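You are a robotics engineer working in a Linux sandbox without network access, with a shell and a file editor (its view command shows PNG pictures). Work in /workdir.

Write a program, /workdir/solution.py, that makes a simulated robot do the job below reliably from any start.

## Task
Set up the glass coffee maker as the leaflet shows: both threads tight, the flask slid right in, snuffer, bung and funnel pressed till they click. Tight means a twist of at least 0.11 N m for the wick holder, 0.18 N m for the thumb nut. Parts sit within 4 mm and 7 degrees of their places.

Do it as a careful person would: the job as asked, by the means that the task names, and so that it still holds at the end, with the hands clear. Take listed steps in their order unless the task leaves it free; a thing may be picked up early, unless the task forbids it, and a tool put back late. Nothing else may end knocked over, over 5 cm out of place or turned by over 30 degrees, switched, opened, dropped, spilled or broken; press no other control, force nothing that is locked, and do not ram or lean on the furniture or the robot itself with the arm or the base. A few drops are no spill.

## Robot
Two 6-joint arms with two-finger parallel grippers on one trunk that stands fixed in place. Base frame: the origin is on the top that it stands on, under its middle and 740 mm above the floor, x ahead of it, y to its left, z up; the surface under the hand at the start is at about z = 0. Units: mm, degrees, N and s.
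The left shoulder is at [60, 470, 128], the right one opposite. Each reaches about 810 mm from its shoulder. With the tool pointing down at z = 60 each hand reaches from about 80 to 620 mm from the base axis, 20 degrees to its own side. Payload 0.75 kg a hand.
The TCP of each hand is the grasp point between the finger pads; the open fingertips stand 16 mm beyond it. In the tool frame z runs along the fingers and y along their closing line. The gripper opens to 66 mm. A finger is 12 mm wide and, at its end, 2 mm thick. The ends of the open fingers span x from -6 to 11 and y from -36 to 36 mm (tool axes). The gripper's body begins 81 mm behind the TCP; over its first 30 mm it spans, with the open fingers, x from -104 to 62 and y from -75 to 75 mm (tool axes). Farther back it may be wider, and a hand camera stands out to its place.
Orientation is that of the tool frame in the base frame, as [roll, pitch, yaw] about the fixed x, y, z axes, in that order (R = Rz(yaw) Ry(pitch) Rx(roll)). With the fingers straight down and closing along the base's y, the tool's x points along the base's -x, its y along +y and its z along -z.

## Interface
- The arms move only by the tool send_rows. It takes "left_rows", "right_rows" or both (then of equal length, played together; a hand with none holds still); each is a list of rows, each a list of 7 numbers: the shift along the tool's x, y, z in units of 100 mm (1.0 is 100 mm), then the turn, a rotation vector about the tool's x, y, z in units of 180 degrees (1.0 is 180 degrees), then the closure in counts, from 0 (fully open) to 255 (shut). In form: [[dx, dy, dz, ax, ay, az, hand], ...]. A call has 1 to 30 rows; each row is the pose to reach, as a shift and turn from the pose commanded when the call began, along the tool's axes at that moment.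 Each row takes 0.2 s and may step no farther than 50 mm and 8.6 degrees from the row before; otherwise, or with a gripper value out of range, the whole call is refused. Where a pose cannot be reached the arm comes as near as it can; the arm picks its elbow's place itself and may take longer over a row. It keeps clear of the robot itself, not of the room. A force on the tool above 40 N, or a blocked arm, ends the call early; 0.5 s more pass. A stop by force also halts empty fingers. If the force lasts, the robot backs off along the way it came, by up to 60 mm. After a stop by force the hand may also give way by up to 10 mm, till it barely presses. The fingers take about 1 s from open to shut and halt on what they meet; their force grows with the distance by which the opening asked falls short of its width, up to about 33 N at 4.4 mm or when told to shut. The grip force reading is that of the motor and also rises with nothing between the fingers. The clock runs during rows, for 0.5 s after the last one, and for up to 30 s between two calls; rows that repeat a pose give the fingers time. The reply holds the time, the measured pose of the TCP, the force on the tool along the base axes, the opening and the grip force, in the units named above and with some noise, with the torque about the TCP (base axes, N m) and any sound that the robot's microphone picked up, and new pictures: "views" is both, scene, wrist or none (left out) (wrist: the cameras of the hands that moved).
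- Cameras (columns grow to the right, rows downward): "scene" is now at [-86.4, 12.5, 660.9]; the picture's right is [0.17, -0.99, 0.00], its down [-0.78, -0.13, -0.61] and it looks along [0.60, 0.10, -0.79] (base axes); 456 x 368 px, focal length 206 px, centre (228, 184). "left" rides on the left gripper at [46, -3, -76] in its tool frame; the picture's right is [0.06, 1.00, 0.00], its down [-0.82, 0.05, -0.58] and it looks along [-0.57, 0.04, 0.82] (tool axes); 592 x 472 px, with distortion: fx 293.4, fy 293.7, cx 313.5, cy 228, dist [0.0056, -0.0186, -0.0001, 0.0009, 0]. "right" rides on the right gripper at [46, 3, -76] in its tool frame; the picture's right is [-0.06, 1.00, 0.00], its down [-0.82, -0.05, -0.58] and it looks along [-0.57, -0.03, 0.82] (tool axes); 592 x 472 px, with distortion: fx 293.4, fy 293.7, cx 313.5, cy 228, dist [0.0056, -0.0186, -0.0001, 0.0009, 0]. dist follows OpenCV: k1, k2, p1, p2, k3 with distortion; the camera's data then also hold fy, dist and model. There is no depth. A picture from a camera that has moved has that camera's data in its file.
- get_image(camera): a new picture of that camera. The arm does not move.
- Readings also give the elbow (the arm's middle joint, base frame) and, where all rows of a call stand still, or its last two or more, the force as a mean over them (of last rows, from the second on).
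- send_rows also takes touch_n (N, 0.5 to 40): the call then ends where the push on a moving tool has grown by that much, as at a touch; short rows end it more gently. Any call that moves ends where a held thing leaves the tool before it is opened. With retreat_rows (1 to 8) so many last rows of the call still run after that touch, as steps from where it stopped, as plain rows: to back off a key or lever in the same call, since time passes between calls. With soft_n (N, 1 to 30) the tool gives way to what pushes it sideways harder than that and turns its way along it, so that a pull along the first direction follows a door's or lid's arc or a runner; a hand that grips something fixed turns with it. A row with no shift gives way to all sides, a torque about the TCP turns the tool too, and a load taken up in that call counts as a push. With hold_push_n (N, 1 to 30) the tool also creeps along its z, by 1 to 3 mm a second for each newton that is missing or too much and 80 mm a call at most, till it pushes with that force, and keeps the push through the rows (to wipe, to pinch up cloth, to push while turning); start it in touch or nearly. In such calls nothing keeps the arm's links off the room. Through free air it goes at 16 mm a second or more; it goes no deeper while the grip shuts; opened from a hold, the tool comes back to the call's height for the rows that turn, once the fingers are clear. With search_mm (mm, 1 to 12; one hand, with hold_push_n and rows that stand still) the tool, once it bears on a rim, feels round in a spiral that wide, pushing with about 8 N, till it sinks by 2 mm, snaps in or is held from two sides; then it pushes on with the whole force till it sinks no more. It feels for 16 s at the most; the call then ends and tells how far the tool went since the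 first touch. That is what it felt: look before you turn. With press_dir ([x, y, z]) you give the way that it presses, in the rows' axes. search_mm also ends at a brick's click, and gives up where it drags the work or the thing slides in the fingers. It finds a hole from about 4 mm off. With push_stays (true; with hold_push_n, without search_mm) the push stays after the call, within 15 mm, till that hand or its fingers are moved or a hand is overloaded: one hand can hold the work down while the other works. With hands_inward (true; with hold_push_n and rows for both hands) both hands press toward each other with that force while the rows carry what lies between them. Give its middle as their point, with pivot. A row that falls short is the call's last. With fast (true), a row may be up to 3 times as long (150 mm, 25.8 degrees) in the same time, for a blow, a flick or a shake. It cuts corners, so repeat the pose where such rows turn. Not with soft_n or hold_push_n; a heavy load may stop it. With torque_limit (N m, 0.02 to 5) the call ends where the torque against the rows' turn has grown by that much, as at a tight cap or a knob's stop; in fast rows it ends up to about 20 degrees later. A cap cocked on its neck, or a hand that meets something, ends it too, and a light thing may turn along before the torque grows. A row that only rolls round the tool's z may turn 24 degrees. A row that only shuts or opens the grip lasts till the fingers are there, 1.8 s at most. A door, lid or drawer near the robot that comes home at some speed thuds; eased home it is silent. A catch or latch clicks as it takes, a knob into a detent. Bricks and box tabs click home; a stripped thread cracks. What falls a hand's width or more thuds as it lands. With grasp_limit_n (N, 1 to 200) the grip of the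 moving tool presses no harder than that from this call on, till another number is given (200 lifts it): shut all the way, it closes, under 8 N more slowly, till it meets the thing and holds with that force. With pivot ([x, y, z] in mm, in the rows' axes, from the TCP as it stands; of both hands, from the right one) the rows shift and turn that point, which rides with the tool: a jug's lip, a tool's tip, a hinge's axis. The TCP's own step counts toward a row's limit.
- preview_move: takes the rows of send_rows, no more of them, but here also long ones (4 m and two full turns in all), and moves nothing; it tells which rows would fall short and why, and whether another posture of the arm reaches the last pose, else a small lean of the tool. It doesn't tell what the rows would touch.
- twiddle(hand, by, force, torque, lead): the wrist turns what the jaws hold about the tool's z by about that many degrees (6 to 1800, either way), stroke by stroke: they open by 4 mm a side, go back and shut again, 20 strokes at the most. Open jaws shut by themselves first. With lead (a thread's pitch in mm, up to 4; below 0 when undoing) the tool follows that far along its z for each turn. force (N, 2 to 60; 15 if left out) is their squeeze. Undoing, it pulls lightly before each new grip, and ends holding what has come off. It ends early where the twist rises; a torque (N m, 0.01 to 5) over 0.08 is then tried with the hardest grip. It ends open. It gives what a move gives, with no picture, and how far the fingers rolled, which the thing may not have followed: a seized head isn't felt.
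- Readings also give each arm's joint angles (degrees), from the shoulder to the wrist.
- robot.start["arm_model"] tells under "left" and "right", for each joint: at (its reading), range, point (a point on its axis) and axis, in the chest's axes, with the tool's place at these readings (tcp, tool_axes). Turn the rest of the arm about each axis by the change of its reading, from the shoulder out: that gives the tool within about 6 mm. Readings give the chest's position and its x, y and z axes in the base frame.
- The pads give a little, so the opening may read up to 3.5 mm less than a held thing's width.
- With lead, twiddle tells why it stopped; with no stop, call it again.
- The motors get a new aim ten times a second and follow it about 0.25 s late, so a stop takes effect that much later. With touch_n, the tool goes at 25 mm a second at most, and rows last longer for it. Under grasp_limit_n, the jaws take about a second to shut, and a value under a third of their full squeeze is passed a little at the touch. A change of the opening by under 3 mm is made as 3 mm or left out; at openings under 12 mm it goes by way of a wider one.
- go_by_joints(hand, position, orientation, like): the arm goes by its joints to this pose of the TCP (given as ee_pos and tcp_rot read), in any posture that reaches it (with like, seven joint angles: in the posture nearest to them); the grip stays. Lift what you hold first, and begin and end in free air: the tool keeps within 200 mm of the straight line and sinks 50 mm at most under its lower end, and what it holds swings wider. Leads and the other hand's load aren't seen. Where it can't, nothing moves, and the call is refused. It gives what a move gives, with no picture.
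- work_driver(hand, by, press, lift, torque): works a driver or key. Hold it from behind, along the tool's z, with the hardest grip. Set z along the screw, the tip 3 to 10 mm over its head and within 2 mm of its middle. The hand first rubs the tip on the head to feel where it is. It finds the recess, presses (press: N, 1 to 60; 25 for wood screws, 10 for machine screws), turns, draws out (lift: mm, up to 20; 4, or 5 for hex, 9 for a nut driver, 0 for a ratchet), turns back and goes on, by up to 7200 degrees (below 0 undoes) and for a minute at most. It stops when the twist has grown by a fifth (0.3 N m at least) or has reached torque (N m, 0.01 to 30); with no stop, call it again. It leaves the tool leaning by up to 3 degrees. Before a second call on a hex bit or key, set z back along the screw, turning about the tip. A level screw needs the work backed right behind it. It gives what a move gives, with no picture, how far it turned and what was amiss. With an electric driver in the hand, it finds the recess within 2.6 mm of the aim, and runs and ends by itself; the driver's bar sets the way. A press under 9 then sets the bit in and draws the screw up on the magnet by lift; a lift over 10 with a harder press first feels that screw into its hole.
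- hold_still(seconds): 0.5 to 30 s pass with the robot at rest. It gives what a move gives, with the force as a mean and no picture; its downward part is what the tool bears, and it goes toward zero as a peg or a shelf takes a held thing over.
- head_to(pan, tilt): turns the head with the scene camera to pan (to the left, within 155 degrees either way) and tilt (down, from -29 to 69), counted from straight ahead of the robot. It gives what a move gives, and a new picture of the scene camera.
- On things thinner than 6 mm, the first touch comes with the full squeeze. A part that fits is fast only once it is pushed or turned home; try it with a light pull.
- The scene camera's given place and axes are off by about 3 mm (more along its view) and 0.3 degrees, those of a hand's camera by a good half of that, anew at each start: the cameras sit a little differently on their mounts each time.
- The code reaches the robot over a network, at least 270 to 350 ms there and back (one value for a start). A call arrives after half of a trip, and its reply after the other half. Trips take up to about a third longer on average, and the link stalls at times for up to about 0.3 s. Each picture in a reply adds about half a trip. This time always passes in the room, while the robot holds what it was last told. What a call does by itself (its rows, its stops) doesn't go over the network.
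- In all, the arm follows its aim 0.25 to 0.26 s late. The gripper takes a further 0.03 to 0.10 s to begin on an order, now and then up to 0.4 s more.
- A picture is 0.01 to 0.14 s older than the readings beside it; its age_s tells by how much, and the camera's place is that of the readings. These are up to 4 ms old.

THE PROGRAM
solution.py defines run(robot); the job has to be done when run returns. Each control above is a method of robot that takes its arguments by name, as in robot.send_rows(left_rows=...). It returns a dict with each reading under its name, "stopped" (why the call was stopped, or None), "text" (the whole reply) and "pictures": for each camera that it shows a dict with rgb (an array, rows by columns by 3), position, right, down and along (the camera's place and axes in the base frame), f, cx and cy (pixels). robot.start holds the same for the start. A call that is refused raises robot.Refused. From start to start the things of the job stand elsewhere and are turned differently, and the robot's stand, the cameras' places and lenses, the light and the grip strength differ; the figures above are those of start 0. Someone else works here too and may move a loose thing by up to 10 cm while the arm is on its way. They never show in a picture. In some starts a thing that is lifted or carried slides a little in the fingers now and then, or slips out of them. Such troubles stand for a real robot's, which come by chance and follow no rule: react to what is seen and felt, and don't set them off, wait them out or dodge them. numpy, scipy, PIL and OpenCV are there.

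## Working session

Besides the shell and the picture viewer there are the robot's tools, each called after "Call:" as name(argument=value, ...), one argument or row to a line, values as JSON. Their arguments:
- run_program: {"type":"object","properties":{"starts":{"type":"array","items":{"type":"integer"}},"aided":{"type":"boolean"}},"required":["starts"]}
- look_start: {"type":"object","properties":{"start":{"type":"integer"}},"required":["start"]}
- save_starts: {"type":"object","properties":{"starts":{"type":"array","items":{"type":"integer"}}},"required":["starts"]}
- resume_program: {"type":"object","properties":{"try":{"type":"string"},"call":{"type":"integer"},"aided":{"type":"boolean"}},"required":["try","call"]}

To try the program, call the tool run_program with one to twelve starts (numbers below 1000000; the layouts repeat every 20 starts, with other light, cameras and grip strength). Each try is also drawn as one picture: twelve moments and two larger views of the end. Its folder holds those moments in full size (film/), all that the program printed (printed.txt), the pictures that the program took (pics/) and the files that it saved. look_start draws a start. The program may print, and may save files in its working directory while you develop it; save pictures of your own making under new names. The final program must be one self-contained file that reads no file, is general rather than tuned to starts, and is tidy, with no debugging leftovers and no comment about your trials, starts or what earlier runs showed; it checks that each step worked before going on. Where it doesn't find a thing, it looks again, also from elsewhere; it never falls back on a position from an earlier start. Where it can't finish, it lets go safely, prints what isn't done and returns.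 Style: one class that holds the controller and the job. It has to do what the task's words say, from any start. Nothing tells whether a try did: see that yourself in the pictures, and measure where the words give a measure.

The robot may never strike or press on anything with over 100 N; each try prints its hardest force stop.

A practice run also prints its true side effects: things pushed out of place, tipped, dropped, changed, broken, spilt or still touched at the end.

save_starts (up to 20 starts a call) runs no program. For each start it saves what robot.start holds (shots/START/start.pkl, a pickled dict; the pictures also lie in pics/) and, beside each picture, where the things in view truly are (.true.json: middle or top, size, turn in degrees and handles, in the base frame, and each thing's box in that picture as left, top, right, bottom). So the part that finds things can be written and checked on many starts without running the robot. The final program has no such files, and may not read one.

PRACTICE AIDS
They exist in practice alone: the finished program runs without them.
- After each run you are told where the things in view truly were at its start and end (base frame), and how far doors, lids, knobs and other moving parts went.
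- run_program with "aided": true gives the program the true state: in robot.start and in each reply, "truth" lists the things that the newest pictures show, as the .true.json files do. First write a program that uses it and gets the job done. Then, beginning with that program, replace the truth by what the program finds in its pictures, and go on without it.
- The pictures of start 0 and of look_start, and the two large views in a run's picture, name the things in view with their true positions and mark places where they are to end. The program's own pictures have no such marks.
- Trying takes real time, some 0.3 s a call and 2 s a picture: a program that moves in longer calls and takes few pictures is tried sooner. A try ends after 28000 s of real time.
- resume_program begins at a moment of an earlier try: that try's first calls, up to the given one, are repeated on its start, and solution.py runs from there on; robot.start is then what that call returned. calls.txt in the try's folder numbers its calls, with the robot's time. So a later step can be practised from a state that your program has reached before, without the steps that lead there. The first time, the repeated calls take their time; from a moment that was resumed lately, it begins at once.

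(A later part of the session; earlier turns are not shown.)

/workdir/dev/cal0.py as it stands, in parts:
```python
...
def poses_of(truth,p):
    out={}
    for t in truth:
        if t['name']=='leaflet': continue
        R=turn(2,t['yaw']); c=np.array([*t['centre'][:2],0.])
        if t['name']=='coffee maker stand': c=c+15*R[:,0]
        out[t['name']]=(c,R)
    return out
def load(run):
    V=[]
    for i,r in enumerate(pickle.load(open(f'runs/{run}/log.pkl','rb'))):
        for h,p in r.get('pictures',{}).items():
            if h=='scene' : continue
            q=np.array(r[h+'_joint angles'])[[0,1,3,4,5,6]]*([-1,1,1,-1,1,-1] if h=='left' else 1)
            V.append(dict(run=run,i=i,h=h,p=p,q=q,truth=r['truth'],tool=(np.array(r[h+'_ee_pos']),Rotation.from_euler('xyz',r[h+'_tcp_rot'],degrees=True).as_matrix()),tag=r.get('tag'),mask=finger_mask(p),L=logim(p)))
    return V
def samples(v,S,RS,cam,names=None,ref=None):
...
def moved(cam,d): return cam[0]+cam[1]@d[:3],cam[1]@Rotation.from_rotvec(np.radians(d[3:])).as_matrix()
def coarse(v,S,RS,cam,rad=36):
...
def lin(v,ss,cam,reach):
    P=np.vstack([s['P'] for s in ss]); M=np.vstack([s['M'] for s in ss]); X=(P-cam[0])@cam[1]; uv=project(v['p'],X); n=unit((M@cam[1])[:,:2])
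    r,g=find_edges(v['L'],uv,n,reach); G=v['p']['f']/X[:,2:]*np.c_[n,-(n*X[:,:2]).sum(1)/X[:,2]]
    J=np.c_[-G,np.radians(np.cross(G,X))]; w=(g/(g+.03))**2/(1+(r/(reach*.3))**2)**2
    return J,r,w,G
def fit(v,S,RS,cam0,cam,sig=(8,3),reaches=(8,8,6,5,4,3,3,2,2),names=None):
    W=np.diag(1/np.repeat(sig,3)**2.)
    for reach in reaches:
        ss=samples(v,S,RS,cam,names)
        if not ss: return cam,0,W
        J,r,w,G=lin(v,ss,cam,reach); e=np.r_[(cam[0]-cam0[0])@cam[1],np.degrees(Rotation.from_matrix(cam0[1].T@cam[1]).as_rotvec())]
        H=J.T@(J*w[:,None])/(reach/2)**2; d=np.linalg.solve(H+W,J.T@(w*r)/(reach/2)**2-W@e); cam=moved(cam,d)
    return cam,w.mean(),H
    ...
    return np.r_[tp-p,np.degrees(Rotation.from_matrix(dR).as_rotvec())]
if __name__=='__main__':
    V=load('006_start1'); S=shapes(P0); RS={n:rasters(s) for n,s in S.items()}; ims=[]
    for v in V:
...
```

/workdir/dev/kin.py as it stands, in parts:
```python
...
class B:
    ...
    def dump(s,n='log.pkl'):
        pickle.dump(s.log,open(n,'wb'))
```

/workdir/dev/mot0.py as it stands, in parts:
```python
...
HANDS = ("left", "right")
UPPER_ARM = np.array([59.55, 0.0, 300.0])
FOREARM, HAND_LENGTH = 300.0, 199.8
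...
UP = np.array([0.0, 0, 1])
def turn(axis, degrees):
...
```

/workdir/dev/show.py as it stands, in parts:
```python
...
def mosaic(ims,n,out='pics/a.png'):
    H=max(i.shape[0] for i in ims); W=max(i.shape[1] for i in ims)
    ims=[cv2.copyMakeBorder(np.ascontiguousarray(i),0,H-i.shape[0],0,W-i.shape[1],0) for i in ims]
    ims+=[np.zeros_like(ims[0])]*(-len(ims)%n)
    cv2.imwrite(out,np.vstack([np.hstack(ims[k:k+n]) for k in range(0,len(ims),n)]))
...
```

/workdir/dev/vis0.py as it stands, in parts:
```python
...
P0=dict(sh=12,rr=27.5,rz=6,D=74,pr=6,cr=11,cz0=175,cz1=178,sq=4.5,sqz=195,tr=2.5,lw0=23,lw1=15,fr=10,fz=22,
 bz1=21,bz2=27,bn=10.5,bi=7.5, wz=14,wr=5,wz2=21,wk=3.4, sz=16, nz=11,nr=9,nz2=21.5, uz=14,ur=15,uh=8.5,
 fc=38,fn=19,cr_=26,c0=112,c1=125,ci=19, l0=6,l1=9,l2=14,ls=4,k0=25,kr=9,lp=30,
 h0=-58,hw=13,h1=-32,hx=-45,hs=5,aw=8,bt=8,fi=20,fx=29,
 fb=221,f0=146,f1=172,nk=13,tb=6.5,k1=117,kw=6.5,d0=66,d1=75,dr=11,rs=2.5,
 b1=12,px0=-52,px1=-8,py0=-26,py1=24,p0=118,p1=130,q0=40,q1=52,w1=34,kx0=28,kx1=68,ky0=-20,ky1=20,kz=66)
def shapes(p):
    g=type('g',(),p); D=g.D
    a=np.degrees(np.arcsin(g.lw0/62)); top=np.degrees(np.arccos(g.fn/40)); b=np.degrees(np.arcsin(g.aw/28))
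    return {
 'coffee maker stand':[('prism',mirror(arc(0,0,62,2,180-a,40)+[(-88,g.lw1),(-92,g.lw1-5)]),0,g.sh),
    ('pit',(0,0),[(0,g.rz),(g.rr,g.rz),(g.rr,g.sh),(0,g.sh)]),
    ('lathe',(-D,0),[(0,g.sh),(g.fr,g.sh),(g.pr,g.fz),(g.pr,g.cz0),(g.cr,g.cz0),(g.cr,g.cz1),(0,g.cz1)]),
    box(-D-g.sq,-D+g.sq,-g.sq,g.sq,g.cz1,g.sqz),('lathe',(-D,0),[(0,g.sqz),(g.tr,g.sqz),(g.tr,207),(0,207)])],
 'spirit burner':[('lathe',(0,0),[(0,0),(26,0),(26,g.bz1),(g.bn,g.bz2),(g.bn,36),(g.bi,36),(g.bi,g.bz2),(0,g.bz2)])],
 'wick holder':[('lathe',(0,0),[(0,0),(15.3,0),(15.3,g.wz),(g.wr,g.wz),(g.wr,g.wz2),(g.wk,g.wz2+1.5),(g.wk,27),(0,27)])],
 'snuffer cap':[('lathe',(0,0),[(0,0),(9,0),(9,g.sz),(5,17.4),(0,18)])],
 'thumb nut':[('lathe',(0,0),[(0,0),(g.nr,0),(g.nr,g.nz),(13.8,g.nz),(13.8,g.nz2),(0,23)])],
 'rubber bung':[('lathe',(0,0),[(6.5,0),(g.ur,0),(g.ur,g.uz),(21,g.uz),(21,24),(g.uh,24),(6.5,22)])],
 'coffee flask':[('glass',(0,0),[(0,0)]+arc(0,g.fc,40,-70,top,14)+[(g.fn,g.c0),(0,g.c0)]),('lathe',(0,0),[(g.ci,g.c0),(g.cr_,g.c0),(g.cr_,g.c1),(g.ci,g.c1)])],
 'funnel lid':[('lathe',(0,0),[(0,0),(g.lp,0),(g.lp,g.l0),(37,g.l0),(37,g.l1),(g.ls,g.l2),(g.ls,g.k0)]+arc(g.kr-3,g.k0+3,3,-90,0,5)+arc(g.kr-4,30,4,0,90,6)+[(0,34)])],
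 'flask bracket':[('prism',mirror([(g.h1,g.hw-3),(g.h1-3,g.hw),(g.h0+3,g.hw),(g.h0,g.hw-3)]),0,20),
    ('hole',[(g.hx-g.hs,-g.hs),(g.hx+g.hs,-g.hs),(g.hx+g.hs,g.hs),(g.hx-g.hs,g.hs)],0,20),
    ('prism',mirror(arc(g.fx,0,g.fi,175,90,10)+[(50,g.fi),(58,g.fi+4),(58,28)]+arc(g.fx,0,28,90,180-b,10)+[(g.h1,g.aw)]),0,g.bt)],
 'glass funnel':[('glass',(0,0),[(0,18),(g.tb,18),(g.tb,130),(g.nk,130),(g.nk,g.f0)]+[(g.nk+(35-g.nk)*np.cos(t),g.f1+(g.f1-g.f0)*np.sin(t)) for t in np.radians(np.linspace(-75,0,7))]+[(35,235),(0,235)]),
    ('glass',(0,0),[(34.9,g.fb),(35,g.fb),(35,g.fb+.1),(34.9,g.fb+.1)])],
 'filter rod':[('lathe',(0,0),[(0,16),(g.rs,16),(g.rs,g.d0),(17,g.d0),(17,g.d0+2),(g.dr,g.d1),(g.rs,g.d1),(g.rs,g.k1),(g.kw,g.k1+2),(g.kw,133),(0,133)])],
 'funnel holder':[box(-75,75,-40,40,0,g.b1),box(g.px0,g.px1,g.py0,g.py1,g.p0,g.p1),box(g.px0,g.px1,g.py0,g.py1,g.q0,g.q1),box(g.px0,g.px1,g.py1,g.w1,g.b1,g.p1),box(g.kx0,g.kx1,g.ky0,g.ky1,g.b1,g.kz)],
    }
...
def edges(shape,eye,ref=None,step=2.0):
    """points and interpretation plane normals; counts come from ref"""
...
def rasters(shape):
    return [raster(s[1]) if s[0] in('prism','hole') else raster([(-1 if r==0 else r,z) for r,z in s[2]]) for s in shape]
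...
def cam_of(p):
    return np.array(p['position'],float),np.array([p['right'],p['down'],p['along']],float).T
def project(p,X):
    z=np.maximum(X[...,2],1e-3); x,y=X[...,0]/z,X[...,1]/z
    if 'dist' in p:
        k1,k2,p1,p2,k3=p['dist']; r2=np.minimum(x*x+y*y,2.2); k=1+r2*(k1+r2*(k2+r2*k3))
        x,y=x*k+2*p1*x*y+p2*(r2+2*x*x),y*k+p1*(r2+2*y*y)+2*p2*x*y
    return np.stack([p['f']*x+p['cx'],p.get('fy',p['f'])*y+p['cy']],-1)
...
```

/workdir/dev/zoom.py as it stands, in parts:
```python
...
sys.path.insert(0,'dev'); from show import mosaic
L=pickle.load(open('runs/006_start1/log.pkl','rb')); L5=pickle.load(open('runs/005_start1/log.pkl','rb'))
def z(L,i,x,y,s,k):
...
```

View /workdir/pics/a.png

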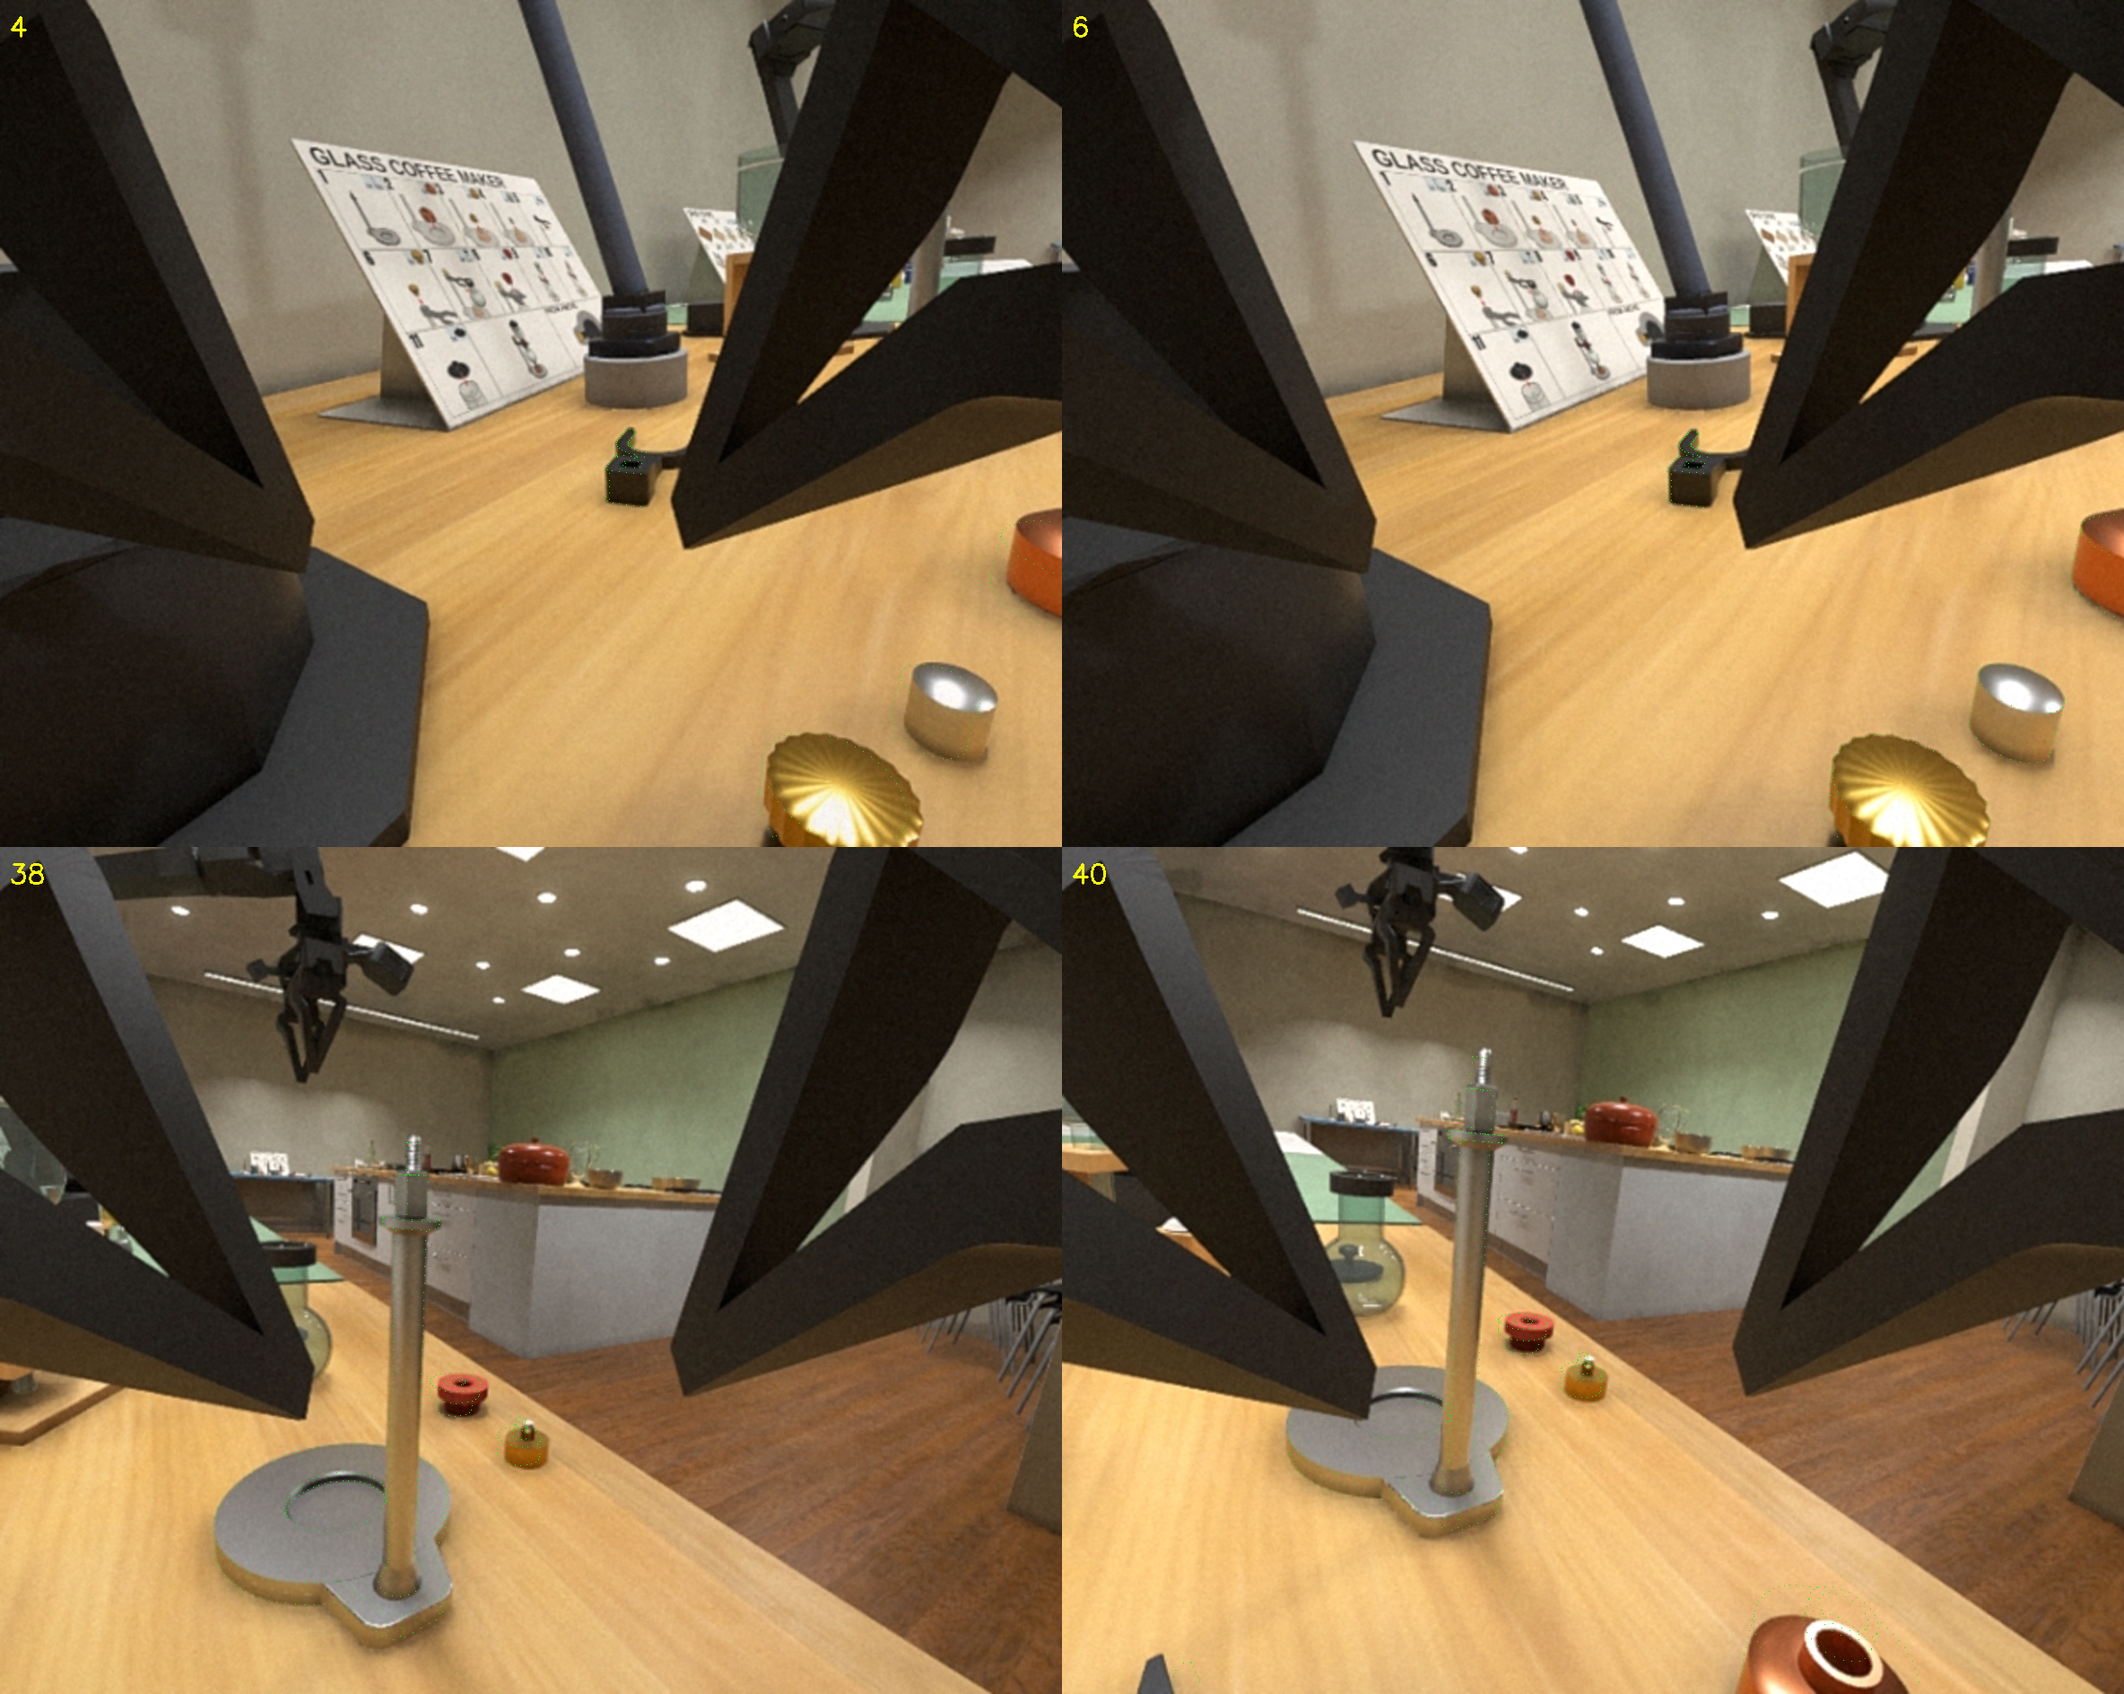

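```bash
cd /workdir
cat > dev/cal1.py <<'E'
from cal0 import *
import os
SHO={'left':np.array([60.,470,128]),'right':np.array([60.,-470,128])}
def chain(h,q):
    R0=turn(2,q[0]); R1=R0@turn(1,q[1]); e=SHO[h]+R1@UPPER_ARM; R2=R1@turn(1,q[2]); w=e+R2[:,2]*FOREARM
    R3=R2@turn(2,q[3]); R=R3@turn(1,q[4])@turn(2,q[5]); p=w+R[:,2]*HAND_LENGTH
    return p,R,np.array([SHO[h],SHO[h],e,w,w,w]),np.array([R0[:,2],R0[:,1],R0[:,1],R2[:,2],R3[:,1],R[:,2]])
def torque(h,q):
    p,R,P,A=chain(h,q); ms=[(0.8,P[1]+.7*(P[2]-P[1]),1),(0.75,P[2]+.55*(P[3]-P[2]),2),(0.95,p+R@[-6,0,-110],5)]
    return np.array([sum(m*9.81e-3*A[j]@np.cross(c-P[j],-UP) for m,c,k in ms if k>=j) for j in range(6)])
NP=30
def model(v,x):
    h,q=v['h'],v['q']; t=v.setdefault('tau',torque(h,q))
    d=x[:6]+x[6:12]*t+x[12:18]*np.tanh(t/0.05)
    p0,R0,_,_=chain(h,q); p1,R1,_,_=chain(h,q+d); c=cam_of(v['p'])
    dR=R1@R0.T; c=(p1+dR@(c[0]-p0),dR@c[1]); c=moved(c,x[18:24])
    B=Rotation.from_rotvec(np.radians(x[27:30])).as_matrix()
    return SHO[h]+B@(c[0]-SHO[h])+x[24:27],B@c[1]
def diff(a,b): return np.r_[(b[0]-a[0])@a[1],np.degrees(Rotation.from_matrix(a[1].T@b[1]).as_rotvec())]
SIG=np.r_[[3]*6,[.01,.5,1,2,2,.01],[.01,.01,.01,1,1,.01],[1.5]*3,[.2]*3,[3]*3,[.5]*3]
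def fit_model(V,x,jit,SIG=SIG):
    for it in range(6):
        A=np.diag(1/SIG**2); b=-x/SIG**2
        for v in V:
            c=model(v,x); r=diff(c,v['cam']); J=np.array([diff(c,model(v,x+e*.01))/.01 for e in np.eye(NP)]).T
            W=np.linalg.inv(np.linalg.inv(v['H']+np.eye(6)*1e-4)+np.diag(np.repeat(jit,3)**2)); m=r@W@r; w=1/(1+m/12); v['m']=m; v['res']=r
            A+=w*J.T@W@J; b+=w*J.T@W@r
        x=x+np.linalg.solve(A,b)
    return x,np.sqrt(np.diag(np.linalg.inv(A)))
def fit_shapes(V,P,names,reach):
    S=shapes(P); RS={n:rasters(s) for n,s in S.items()}; K=list(P); SS=[shapes({**P,k:P[k]+.05}) for k in K]
    A=np.eye(len(K))/4.**2; b=np.zeros(len(K))
    for v in V:
        ss=samples(v,S,RS,v['cam'],names)
        if not ss: continue
        J,r,w,G=lin(v,ss,v['cam'],reach); Js=np.zeros((len(r),len(K))); o=0
        for s in ss:
            n=s['n']; m=len(s['P']); P0_=edges(S[n],s['eye'],S[n],s['step'])[0][s['ok']]
            for k in range(len(K)):
                if repr(SS[k][n])!=repr(S[n]):
                    d=np.nan_to_num(edges(SS[k][n],s['eye'],S[n],s['step'])[0][s['ok']]-P0_)/.05; Js[o:o+m,k]=((np.clip(d,-3,3)@s['pose'][1].T@v['cam'][1])*G[o:o+m]).sum(1)
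            o+=m
        w=w/4; Hc=J.T@(J*w[:,None])+np.diag(1/np.repeat((2,.5),3)**2); X=Js.T@(J*w[:,None]); Hi=np.linalg.inv(Hc)
        A+=Js.T@(Js*w[:,None])-X@Hi@X.T; b+=Js.T@(w*r)-X@Hi@(J.T@(w*r))
    d=np.linalg.solve(A,b); return {k:round(P[k]+1.3*x,2) for k,x in zip(K,d)}
if __name__=='__main__':
    V=[v for v in load('006_start1') if v['i'] not in (4,5,6,7,8,13,14,15,19,20,22,23,25,26,39,41,42)]+[v for v in load('005_start1') if v['i']>0 and (v['tag'] and v['i'] not in(14,15,19,20,23,24,25,26))]
    P=dict(P0); S=shapes(P); RS={n:rasters(s) for n,s in S.items()}; names=[n for n in S if n not in('funnel holder','glass funnel')]
    far=[v for v in V if not v['tag']]
    for v in far:
        c0=cam_of(v['p']); c,sc=coarse(v,S,RS,c0); v['cam'],v['w'],v['H']=fit(v,S,RS,c0,c,names=names,reaches=(8,8,5,4,3,3))
    X={h:fit_model([v for v in far if v['h']==h],np.zeros(NP),(2,.5))[0] for h in HANDS}
    for it in range(5):
        for v in V:
            c0=model(v,X[v['h']]); v['cam'],v['w'],v['H']=fit(v,S,RS,c0,c0,(3,.7),names=names,reaches=(10,7,5,4,3,2) if v['tag'] else (5,4,3,2))
        for h in HANDS: X[h],sd=fit_model([v for v in V if v['h']==h],X[h],(1,.2))
        P=fit_shapes(V,P,None,6 if it<3 else 4); S=shapes(P); RS={n:rasters(s) for n,s in S.items()}
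        print(it,np.mean([v['w'] for v in V]).round(3),np.median(np.abs([v['res'] for v in V]),0),flush=True)
    for h in HANDS: print(h); print(X[h].reshape(5,6))
    print(sd.reshape(5,6)); print({k:float(x) for k,x in P.items()})
    pickle.dump((V,X,P),open('dev/cal.pkl','wb'))
E
cd dev; ln -sfn ../runs runs; ln -sfn ../pics pics; ln -sfn . dev; time python3 cal1.py
```

```text
0 0.239 [0.5  0.6  0.52 0.13 0.1  0.12]
1 0.265 [0.49 0.57 0.54 0.11 0.09 0.1 ]
2 0.287 [0.49 0.46 0.49 0.11 0.1  0.11]
3 0.314 [0.48 0.42 0.46 0.1  0.1  0.1 ]
4 0.338 [0.4  0.53 0.39 0.08 0.1  0.1 ]
left
[[ 0.6  -0.43  0.7  -1.67 -0.76  3.62]
 [ 0.   -0.01 -0.04 -0.16 -0.11 -0.  ]
 [ 0.   -0.    0.    0.01 -0.01 -0.  ]
 [ 0.65 -0.87 -1.22 -0.06 -0.03 -0.01]
 [-0.2   1.07  0.6   0.09  0.09  0.02]]
right
[[ 1.26  0.6  -0.97 -3.88  2.31 -0.18]
 [-0.   -0.05 -0.03 -0.22 -0.47  0.  ]
 [-0.    0.   -0.    0.09  0.03  0.  ]
 [-2.1  -0.23  2.61 -0.12  0.12  0.12]
 [ 3.24  1.26 -3.72 -0.24  0.11  0.04]]
[[0.5  0.13 0.21 0.05 0.07 0.21]
 [0.01 0.01 0.06 0.26 0.26 0.01]
 [0.01 0.01 0.01 0.08 0.06 0.01]
 [0.29 0.47 0.43 0.06 0.12 0.17]
 [0.43 0.37 0.75 0.11 0.07 0.49]]
{'sh': 11.73, 'rr': 27.79, 'rz': 5.04, 'D': 72.08, 'pr': 6.89, 'cr': 11.65, 'cz0': 174.01, 'cz1': 176.49, 'sq': 4.59, 'sqz': 193.88, 'tr': 2.3, 'lw0': 24.9, 'lw1': 16.74, 'fr': 10.82, 'fz': 22.9, 'bz1': 21.22, 'bz2': 25.98, 'bn': 10.88, 'bi': 7.85, 'wz': 14.81, 'wr': 4.63, 'wz2': 21.57, 'wk': 3.33, 'sz': 15.25, 'nz': 11.38, 'nr': 9.51, 'nz2': 21.28, 'uz': 14.01, 'ur': 14.08, 'uh': 8.68, 'fc': 35.6, 'fn': 18.74, 'cr_': 25.84, 'c0': 110.25, 'c1': 124.96, 'ci': 18.64, 'l0': 3.48, 'l1': 8.78, 'l2': 12.19, 'ls': 4.71, 'k0': 25.55, 'kr': 10.23, 'lp': 30.74, 'h0': -58.19, 'hw': 11.57, 'h1': -33.06, 'hx': -45.42, 'hs': 4.79, 'aw': 8.85, 'bt': 8.64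, 'fi': 19.87, 'fx': 26.99, 'fb': 219.33, 'f0': 144.78, 'f1': 176.79, 'nk': 14.06, 'tb': 6.76, 'k1': 116.64, 'kw': 6.52, 'd0': 58.72, 'd1': 72.04, 'dr': 10.19, 'rs': 3.03, 'b1': 11.35, 'px0': -55.9, 'px1': -6.77, 'py0': -23.81, 'py1': 22.86, 'p0': 117.57, 'p1': 128.61, 'q0': 38.71, 'q1': 48.97, 'w1': 33.61, 'kx0': 30.54, 'kx1': 69.56, 'ky0': -22.84, 'ky1': 16.19, 'kz': 64.22}
real	7m15.402s
user	7m55.960s
sys	0m1.886s
```

```bash
cd /workdir
cat > dev/ov.py <<'E'
from cal1 import *
V,X,P=pickle.load(open('cal.pkl','rb'))
if len(sys.argv)>2: P.update(eval('dict('+sys.argv[2]+')'))
S=shapes(P); RS={n:rasters(s) for n,s in S.items()}
def z(run,i,x,y,s):
    v,=[v for v in V if v['i']==i and v['run'][2]==run]; k=480/(2*s)
    im=cv2.resize((255*(v['p']['rgb'][::-1,::-1,::-1]/255.)**.7).astype(np.uint8)[y-s:y+s,x-s:x+s],None,fx=k,fy=k,interpolation=cv2.INTER_CUBIC)
    for t in samples(v,S,RS,v['cam']):
        for u in project(v['p'],(t['P']-v['cam'][0])@v['cam'][1]): cv2.circle(im,tuple(np.round((np.array([591,471])-u-[x-s,y-s]+.5)*k-.5).astype(int)),1,(0,200,0),-1)
    return im
A={'a':[('6',30,278,275,60),('6',29,250,335,50),('6',34,288,308,55),('6',65,290,325,60),('6',70,300,352,85),('6',74,270,320,120),('6',73,290,300,130),('6',72,290,330,130),('6',67,295,345,125),('6',33,260,370,160),('6',17,290,400,120),('6',9,270,370,120)],
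'b':[('5',5,295,380,90),('5',10,330,360,50),('6',75,270,350,120),('6',71,270,360,100),('6',66,270,365,100),('6',11,310,385,150),('5',45,420,330,140),('6',69,270,365,100)]}
mosaic([z(*a) for a in A[sys.argv[1]]],4)
E
cd dev; python3 ov.py a
```

```text
(no output)
```

View /workdir/pics/a.png

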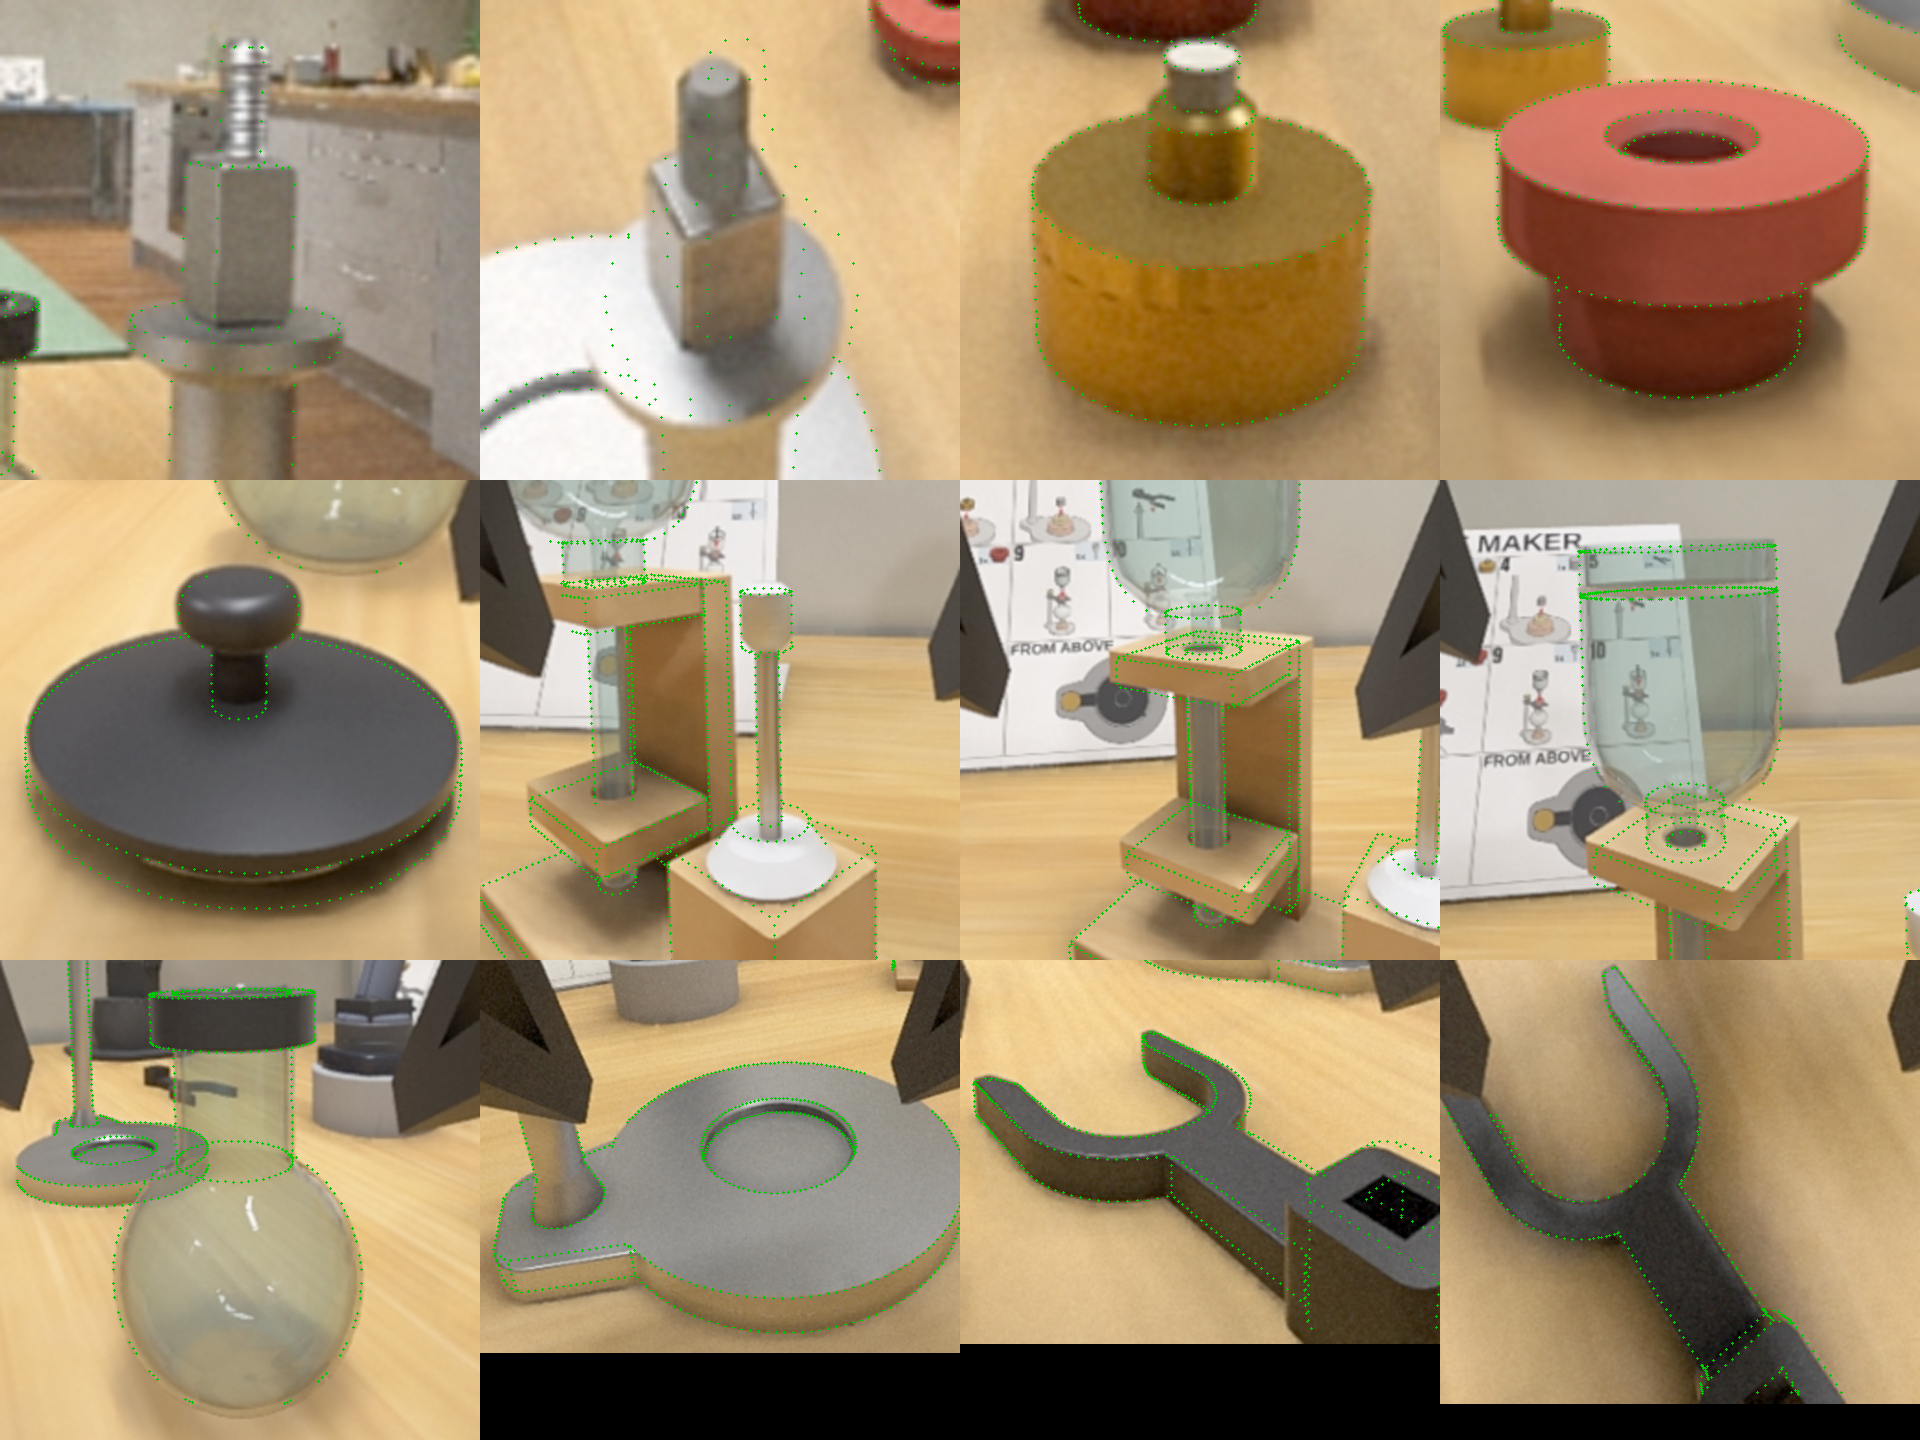

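```bash
cd /workdir/dev; cat > bp.py <<'E'
from cal1 import *
V,X,P=pickle.load(open('cal.pkl','rb'))
A=[('6',30,278,275,60),('6',29,250,335,50),('6',34,288,308,55),('6',65,290,325,60),('6',70,300,352,85),('6',74,270,320,120),('6',73,290,300,130),('6',72,290,330,130),('6',67,295,345,125),('6',33,260,370,160),('6',17,290,400,120),('6',9,270,370,120)]
def ray(n,u,w):
    run,i,x,y,s=A[(w//480)*4+u//480]; v,=[v for v in V if v['i']==i and v['run'][2]==run]; k=480/(2*s)
    uv=np.array([591,471])-((np.array([u%480,w%480])+.5)/k-.5+[x-s,y-s]); p=v['p']
    c,R=poses_of(v['truth'],None)[n]; return (v['cam'][0]-c)@R,np.array([(uv[0]-p['cx'])/p['f'],(uv[1]-p['cy'])/p['fy'],1])@v['cam'][1].T@R
def atz(n,z,*pts):
    print(n,'z',z,[tuple(map(float,(lambda o,d:o+d*(z-o[2])/d[2])(*ray(n,*p))[:2].round(1))) for p in pts])
def atr(n,r,*pts):
    out=[]
    for p in pts:
        o,d=ray(n,*p); h=np.hypot(*d[:2]); t=-(o[:2]@d[:2])/h/h; side=np.linalg.norm((o+t*d)[:2]); t-=np.sqrt(max(r*r-side*side,0))/h; out.append((round(float(side),1),round(float((o+t*d)[2]),1)))
    print(n,'r',r,out)
def tri(n,a,b):
    (o,d),(p,e)=ray(n,*a),ray(n,*b); t=np.linalg.lstsq(np.c_[d,-e],p-o,rcond=None)[0]; print(n,(o+t[0]*d).round(1),(p+t[1]*e).round(1))
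if __name__=='__main__':
    atr('funnel lid',37,(245,857),(245,871)); atr('funnel lid',4.7,(240,703),(240,652)); atr('funnel lid',30,(245,879)); atr('funnel lid',0,(178,606),(300,606))
    atr('filter rod',17,(771,899)); atr('filter rod',0,(707,866),(836,866),(728,830),(816,830),(740,600),(790,600)); atr('filter rod',3,(771,840),(767,652)); atr('filter rod',6.5,(766,597),(766,645))
    atz('funnel holder',130,(1110,651),(1253,671),(1313,636),(1298,644)); atz('funnel holder',130,(1588,843),(1735,892),(1799,820),(1785,830))
    tri('funnel holder',(1253,671),(1735,892)); tri('funnel holder',(1110,651),(1588,843)); tri('funnel holder',(606,845),(1256,890)); tri('funnel holder',(528,790),(1120,840));tri('funnel holder',(606,880),(1256,922));tri('funnel holder',(596,626),(1253,706))
    for z in (60,62,64): atz('funnel holder',z,(670,863),(773,936),(876,866))
    atz('funnel holder',12,(1075,945),(480,880)); 
    for z in (18,20,22): atz('flask bracket',z,(1344,1198),(1408,1237),(1383,1176),(1288,1196),(1368,1149),(1405,1285))
    atr('rubber bung',0,(1550,295),(1812,295),(1553,340),(1808,340))
E
python3 bp.py; python3 ov.py b
```

```text
funnel lid r 37 [(0.9, 11.1), (0.9, 9.0)]
funnel lid r 4.7 [(0.2, 15.1), (0.3, 24.2)]
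funnel lid r 30 [(0.8, 2.2)]
funnel lid r 0 [(10.3, 30.6), (10.5, 30.8)]
filter rod r 17 [(0.0, 61.6)]
filter rod r 0 [(16.8, 60.4), (17.2, 60.7), (11.0, 69.7), (12.1, 69.9), (6.5, 130.8), (6.3, 130.6)]
filter rod r 3 [(0.3, 68.2), (0.2, 117.8)]
filter rod r 6.5 [(0.2, 132.3), (0.0, 120.4)]
funnel holder z 130 [(-61.3, -20.6), (-0.4, -20.9), (-2.6, 37.7), (-2.4, 21.4)]
funnel holder z 130 [(-59.5, -22.5), (-1.6, -21.5), (-0.7, 32.2), (-2.5, 22.1)]
funnel holder [ -0.4 -21.  130. ] [ -1.5 -21.6 130.1]
funnel holder [-58.1 -24.2 131.1] [-58.  -24.1 131.1]
funnel holder [  1.7 -24.9  54.4] [  1.5 -24.3  55.2]
funnel holder [-60.8 -22.2  49.8] [-61.1 -21.2  51.3]
funnel holder [  2.  -25.5  43.7] [  1.9 -25.3  44. ]
funnel holder [  1.9 -25.1 121.3] [  1.8 -25.6 120.1]
funnel holder z 60 [(30.6, -22.2), (69.1, -22.6), (70.2, 15.4)]
funnel holder z 62 [(33.3, -24.1), (70.9, -24.5), (72.1, 12.6)]
funnel holder z 64 [(36.0, -26.0), (72.8, -26.5), (73.9, 9.9)]
funnel holder z 12 [(-71.5, -40.0), (-78.3, -36.1)]
flask bracket z 18 [(-37.3, 5.4), (-47.6, 5.6), (-37.8, -3.8), (-31.9, 11.4), (-31.9, -8.6), (-51.9, 13.3)]
flask bracket z 20 [(-39.1, 7.9), (-49.0, 8.0), (-39.6, -1.0), (-33.8, 13.7), (-33.8, -5.6), (-53.1, 15.5)]
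flask bracket z 22 [(-40.9, 10.3), (-50.4, 10.5), (-41.3, 1.8), (-35.8, 16.0), (-35.8, -2.6), (-54.4, 17.7)]
rubber bung r 0 [(15.1, 4.9), (15.4, 5.7), (14.8, -0.8), (15.1, 0.1)]
```

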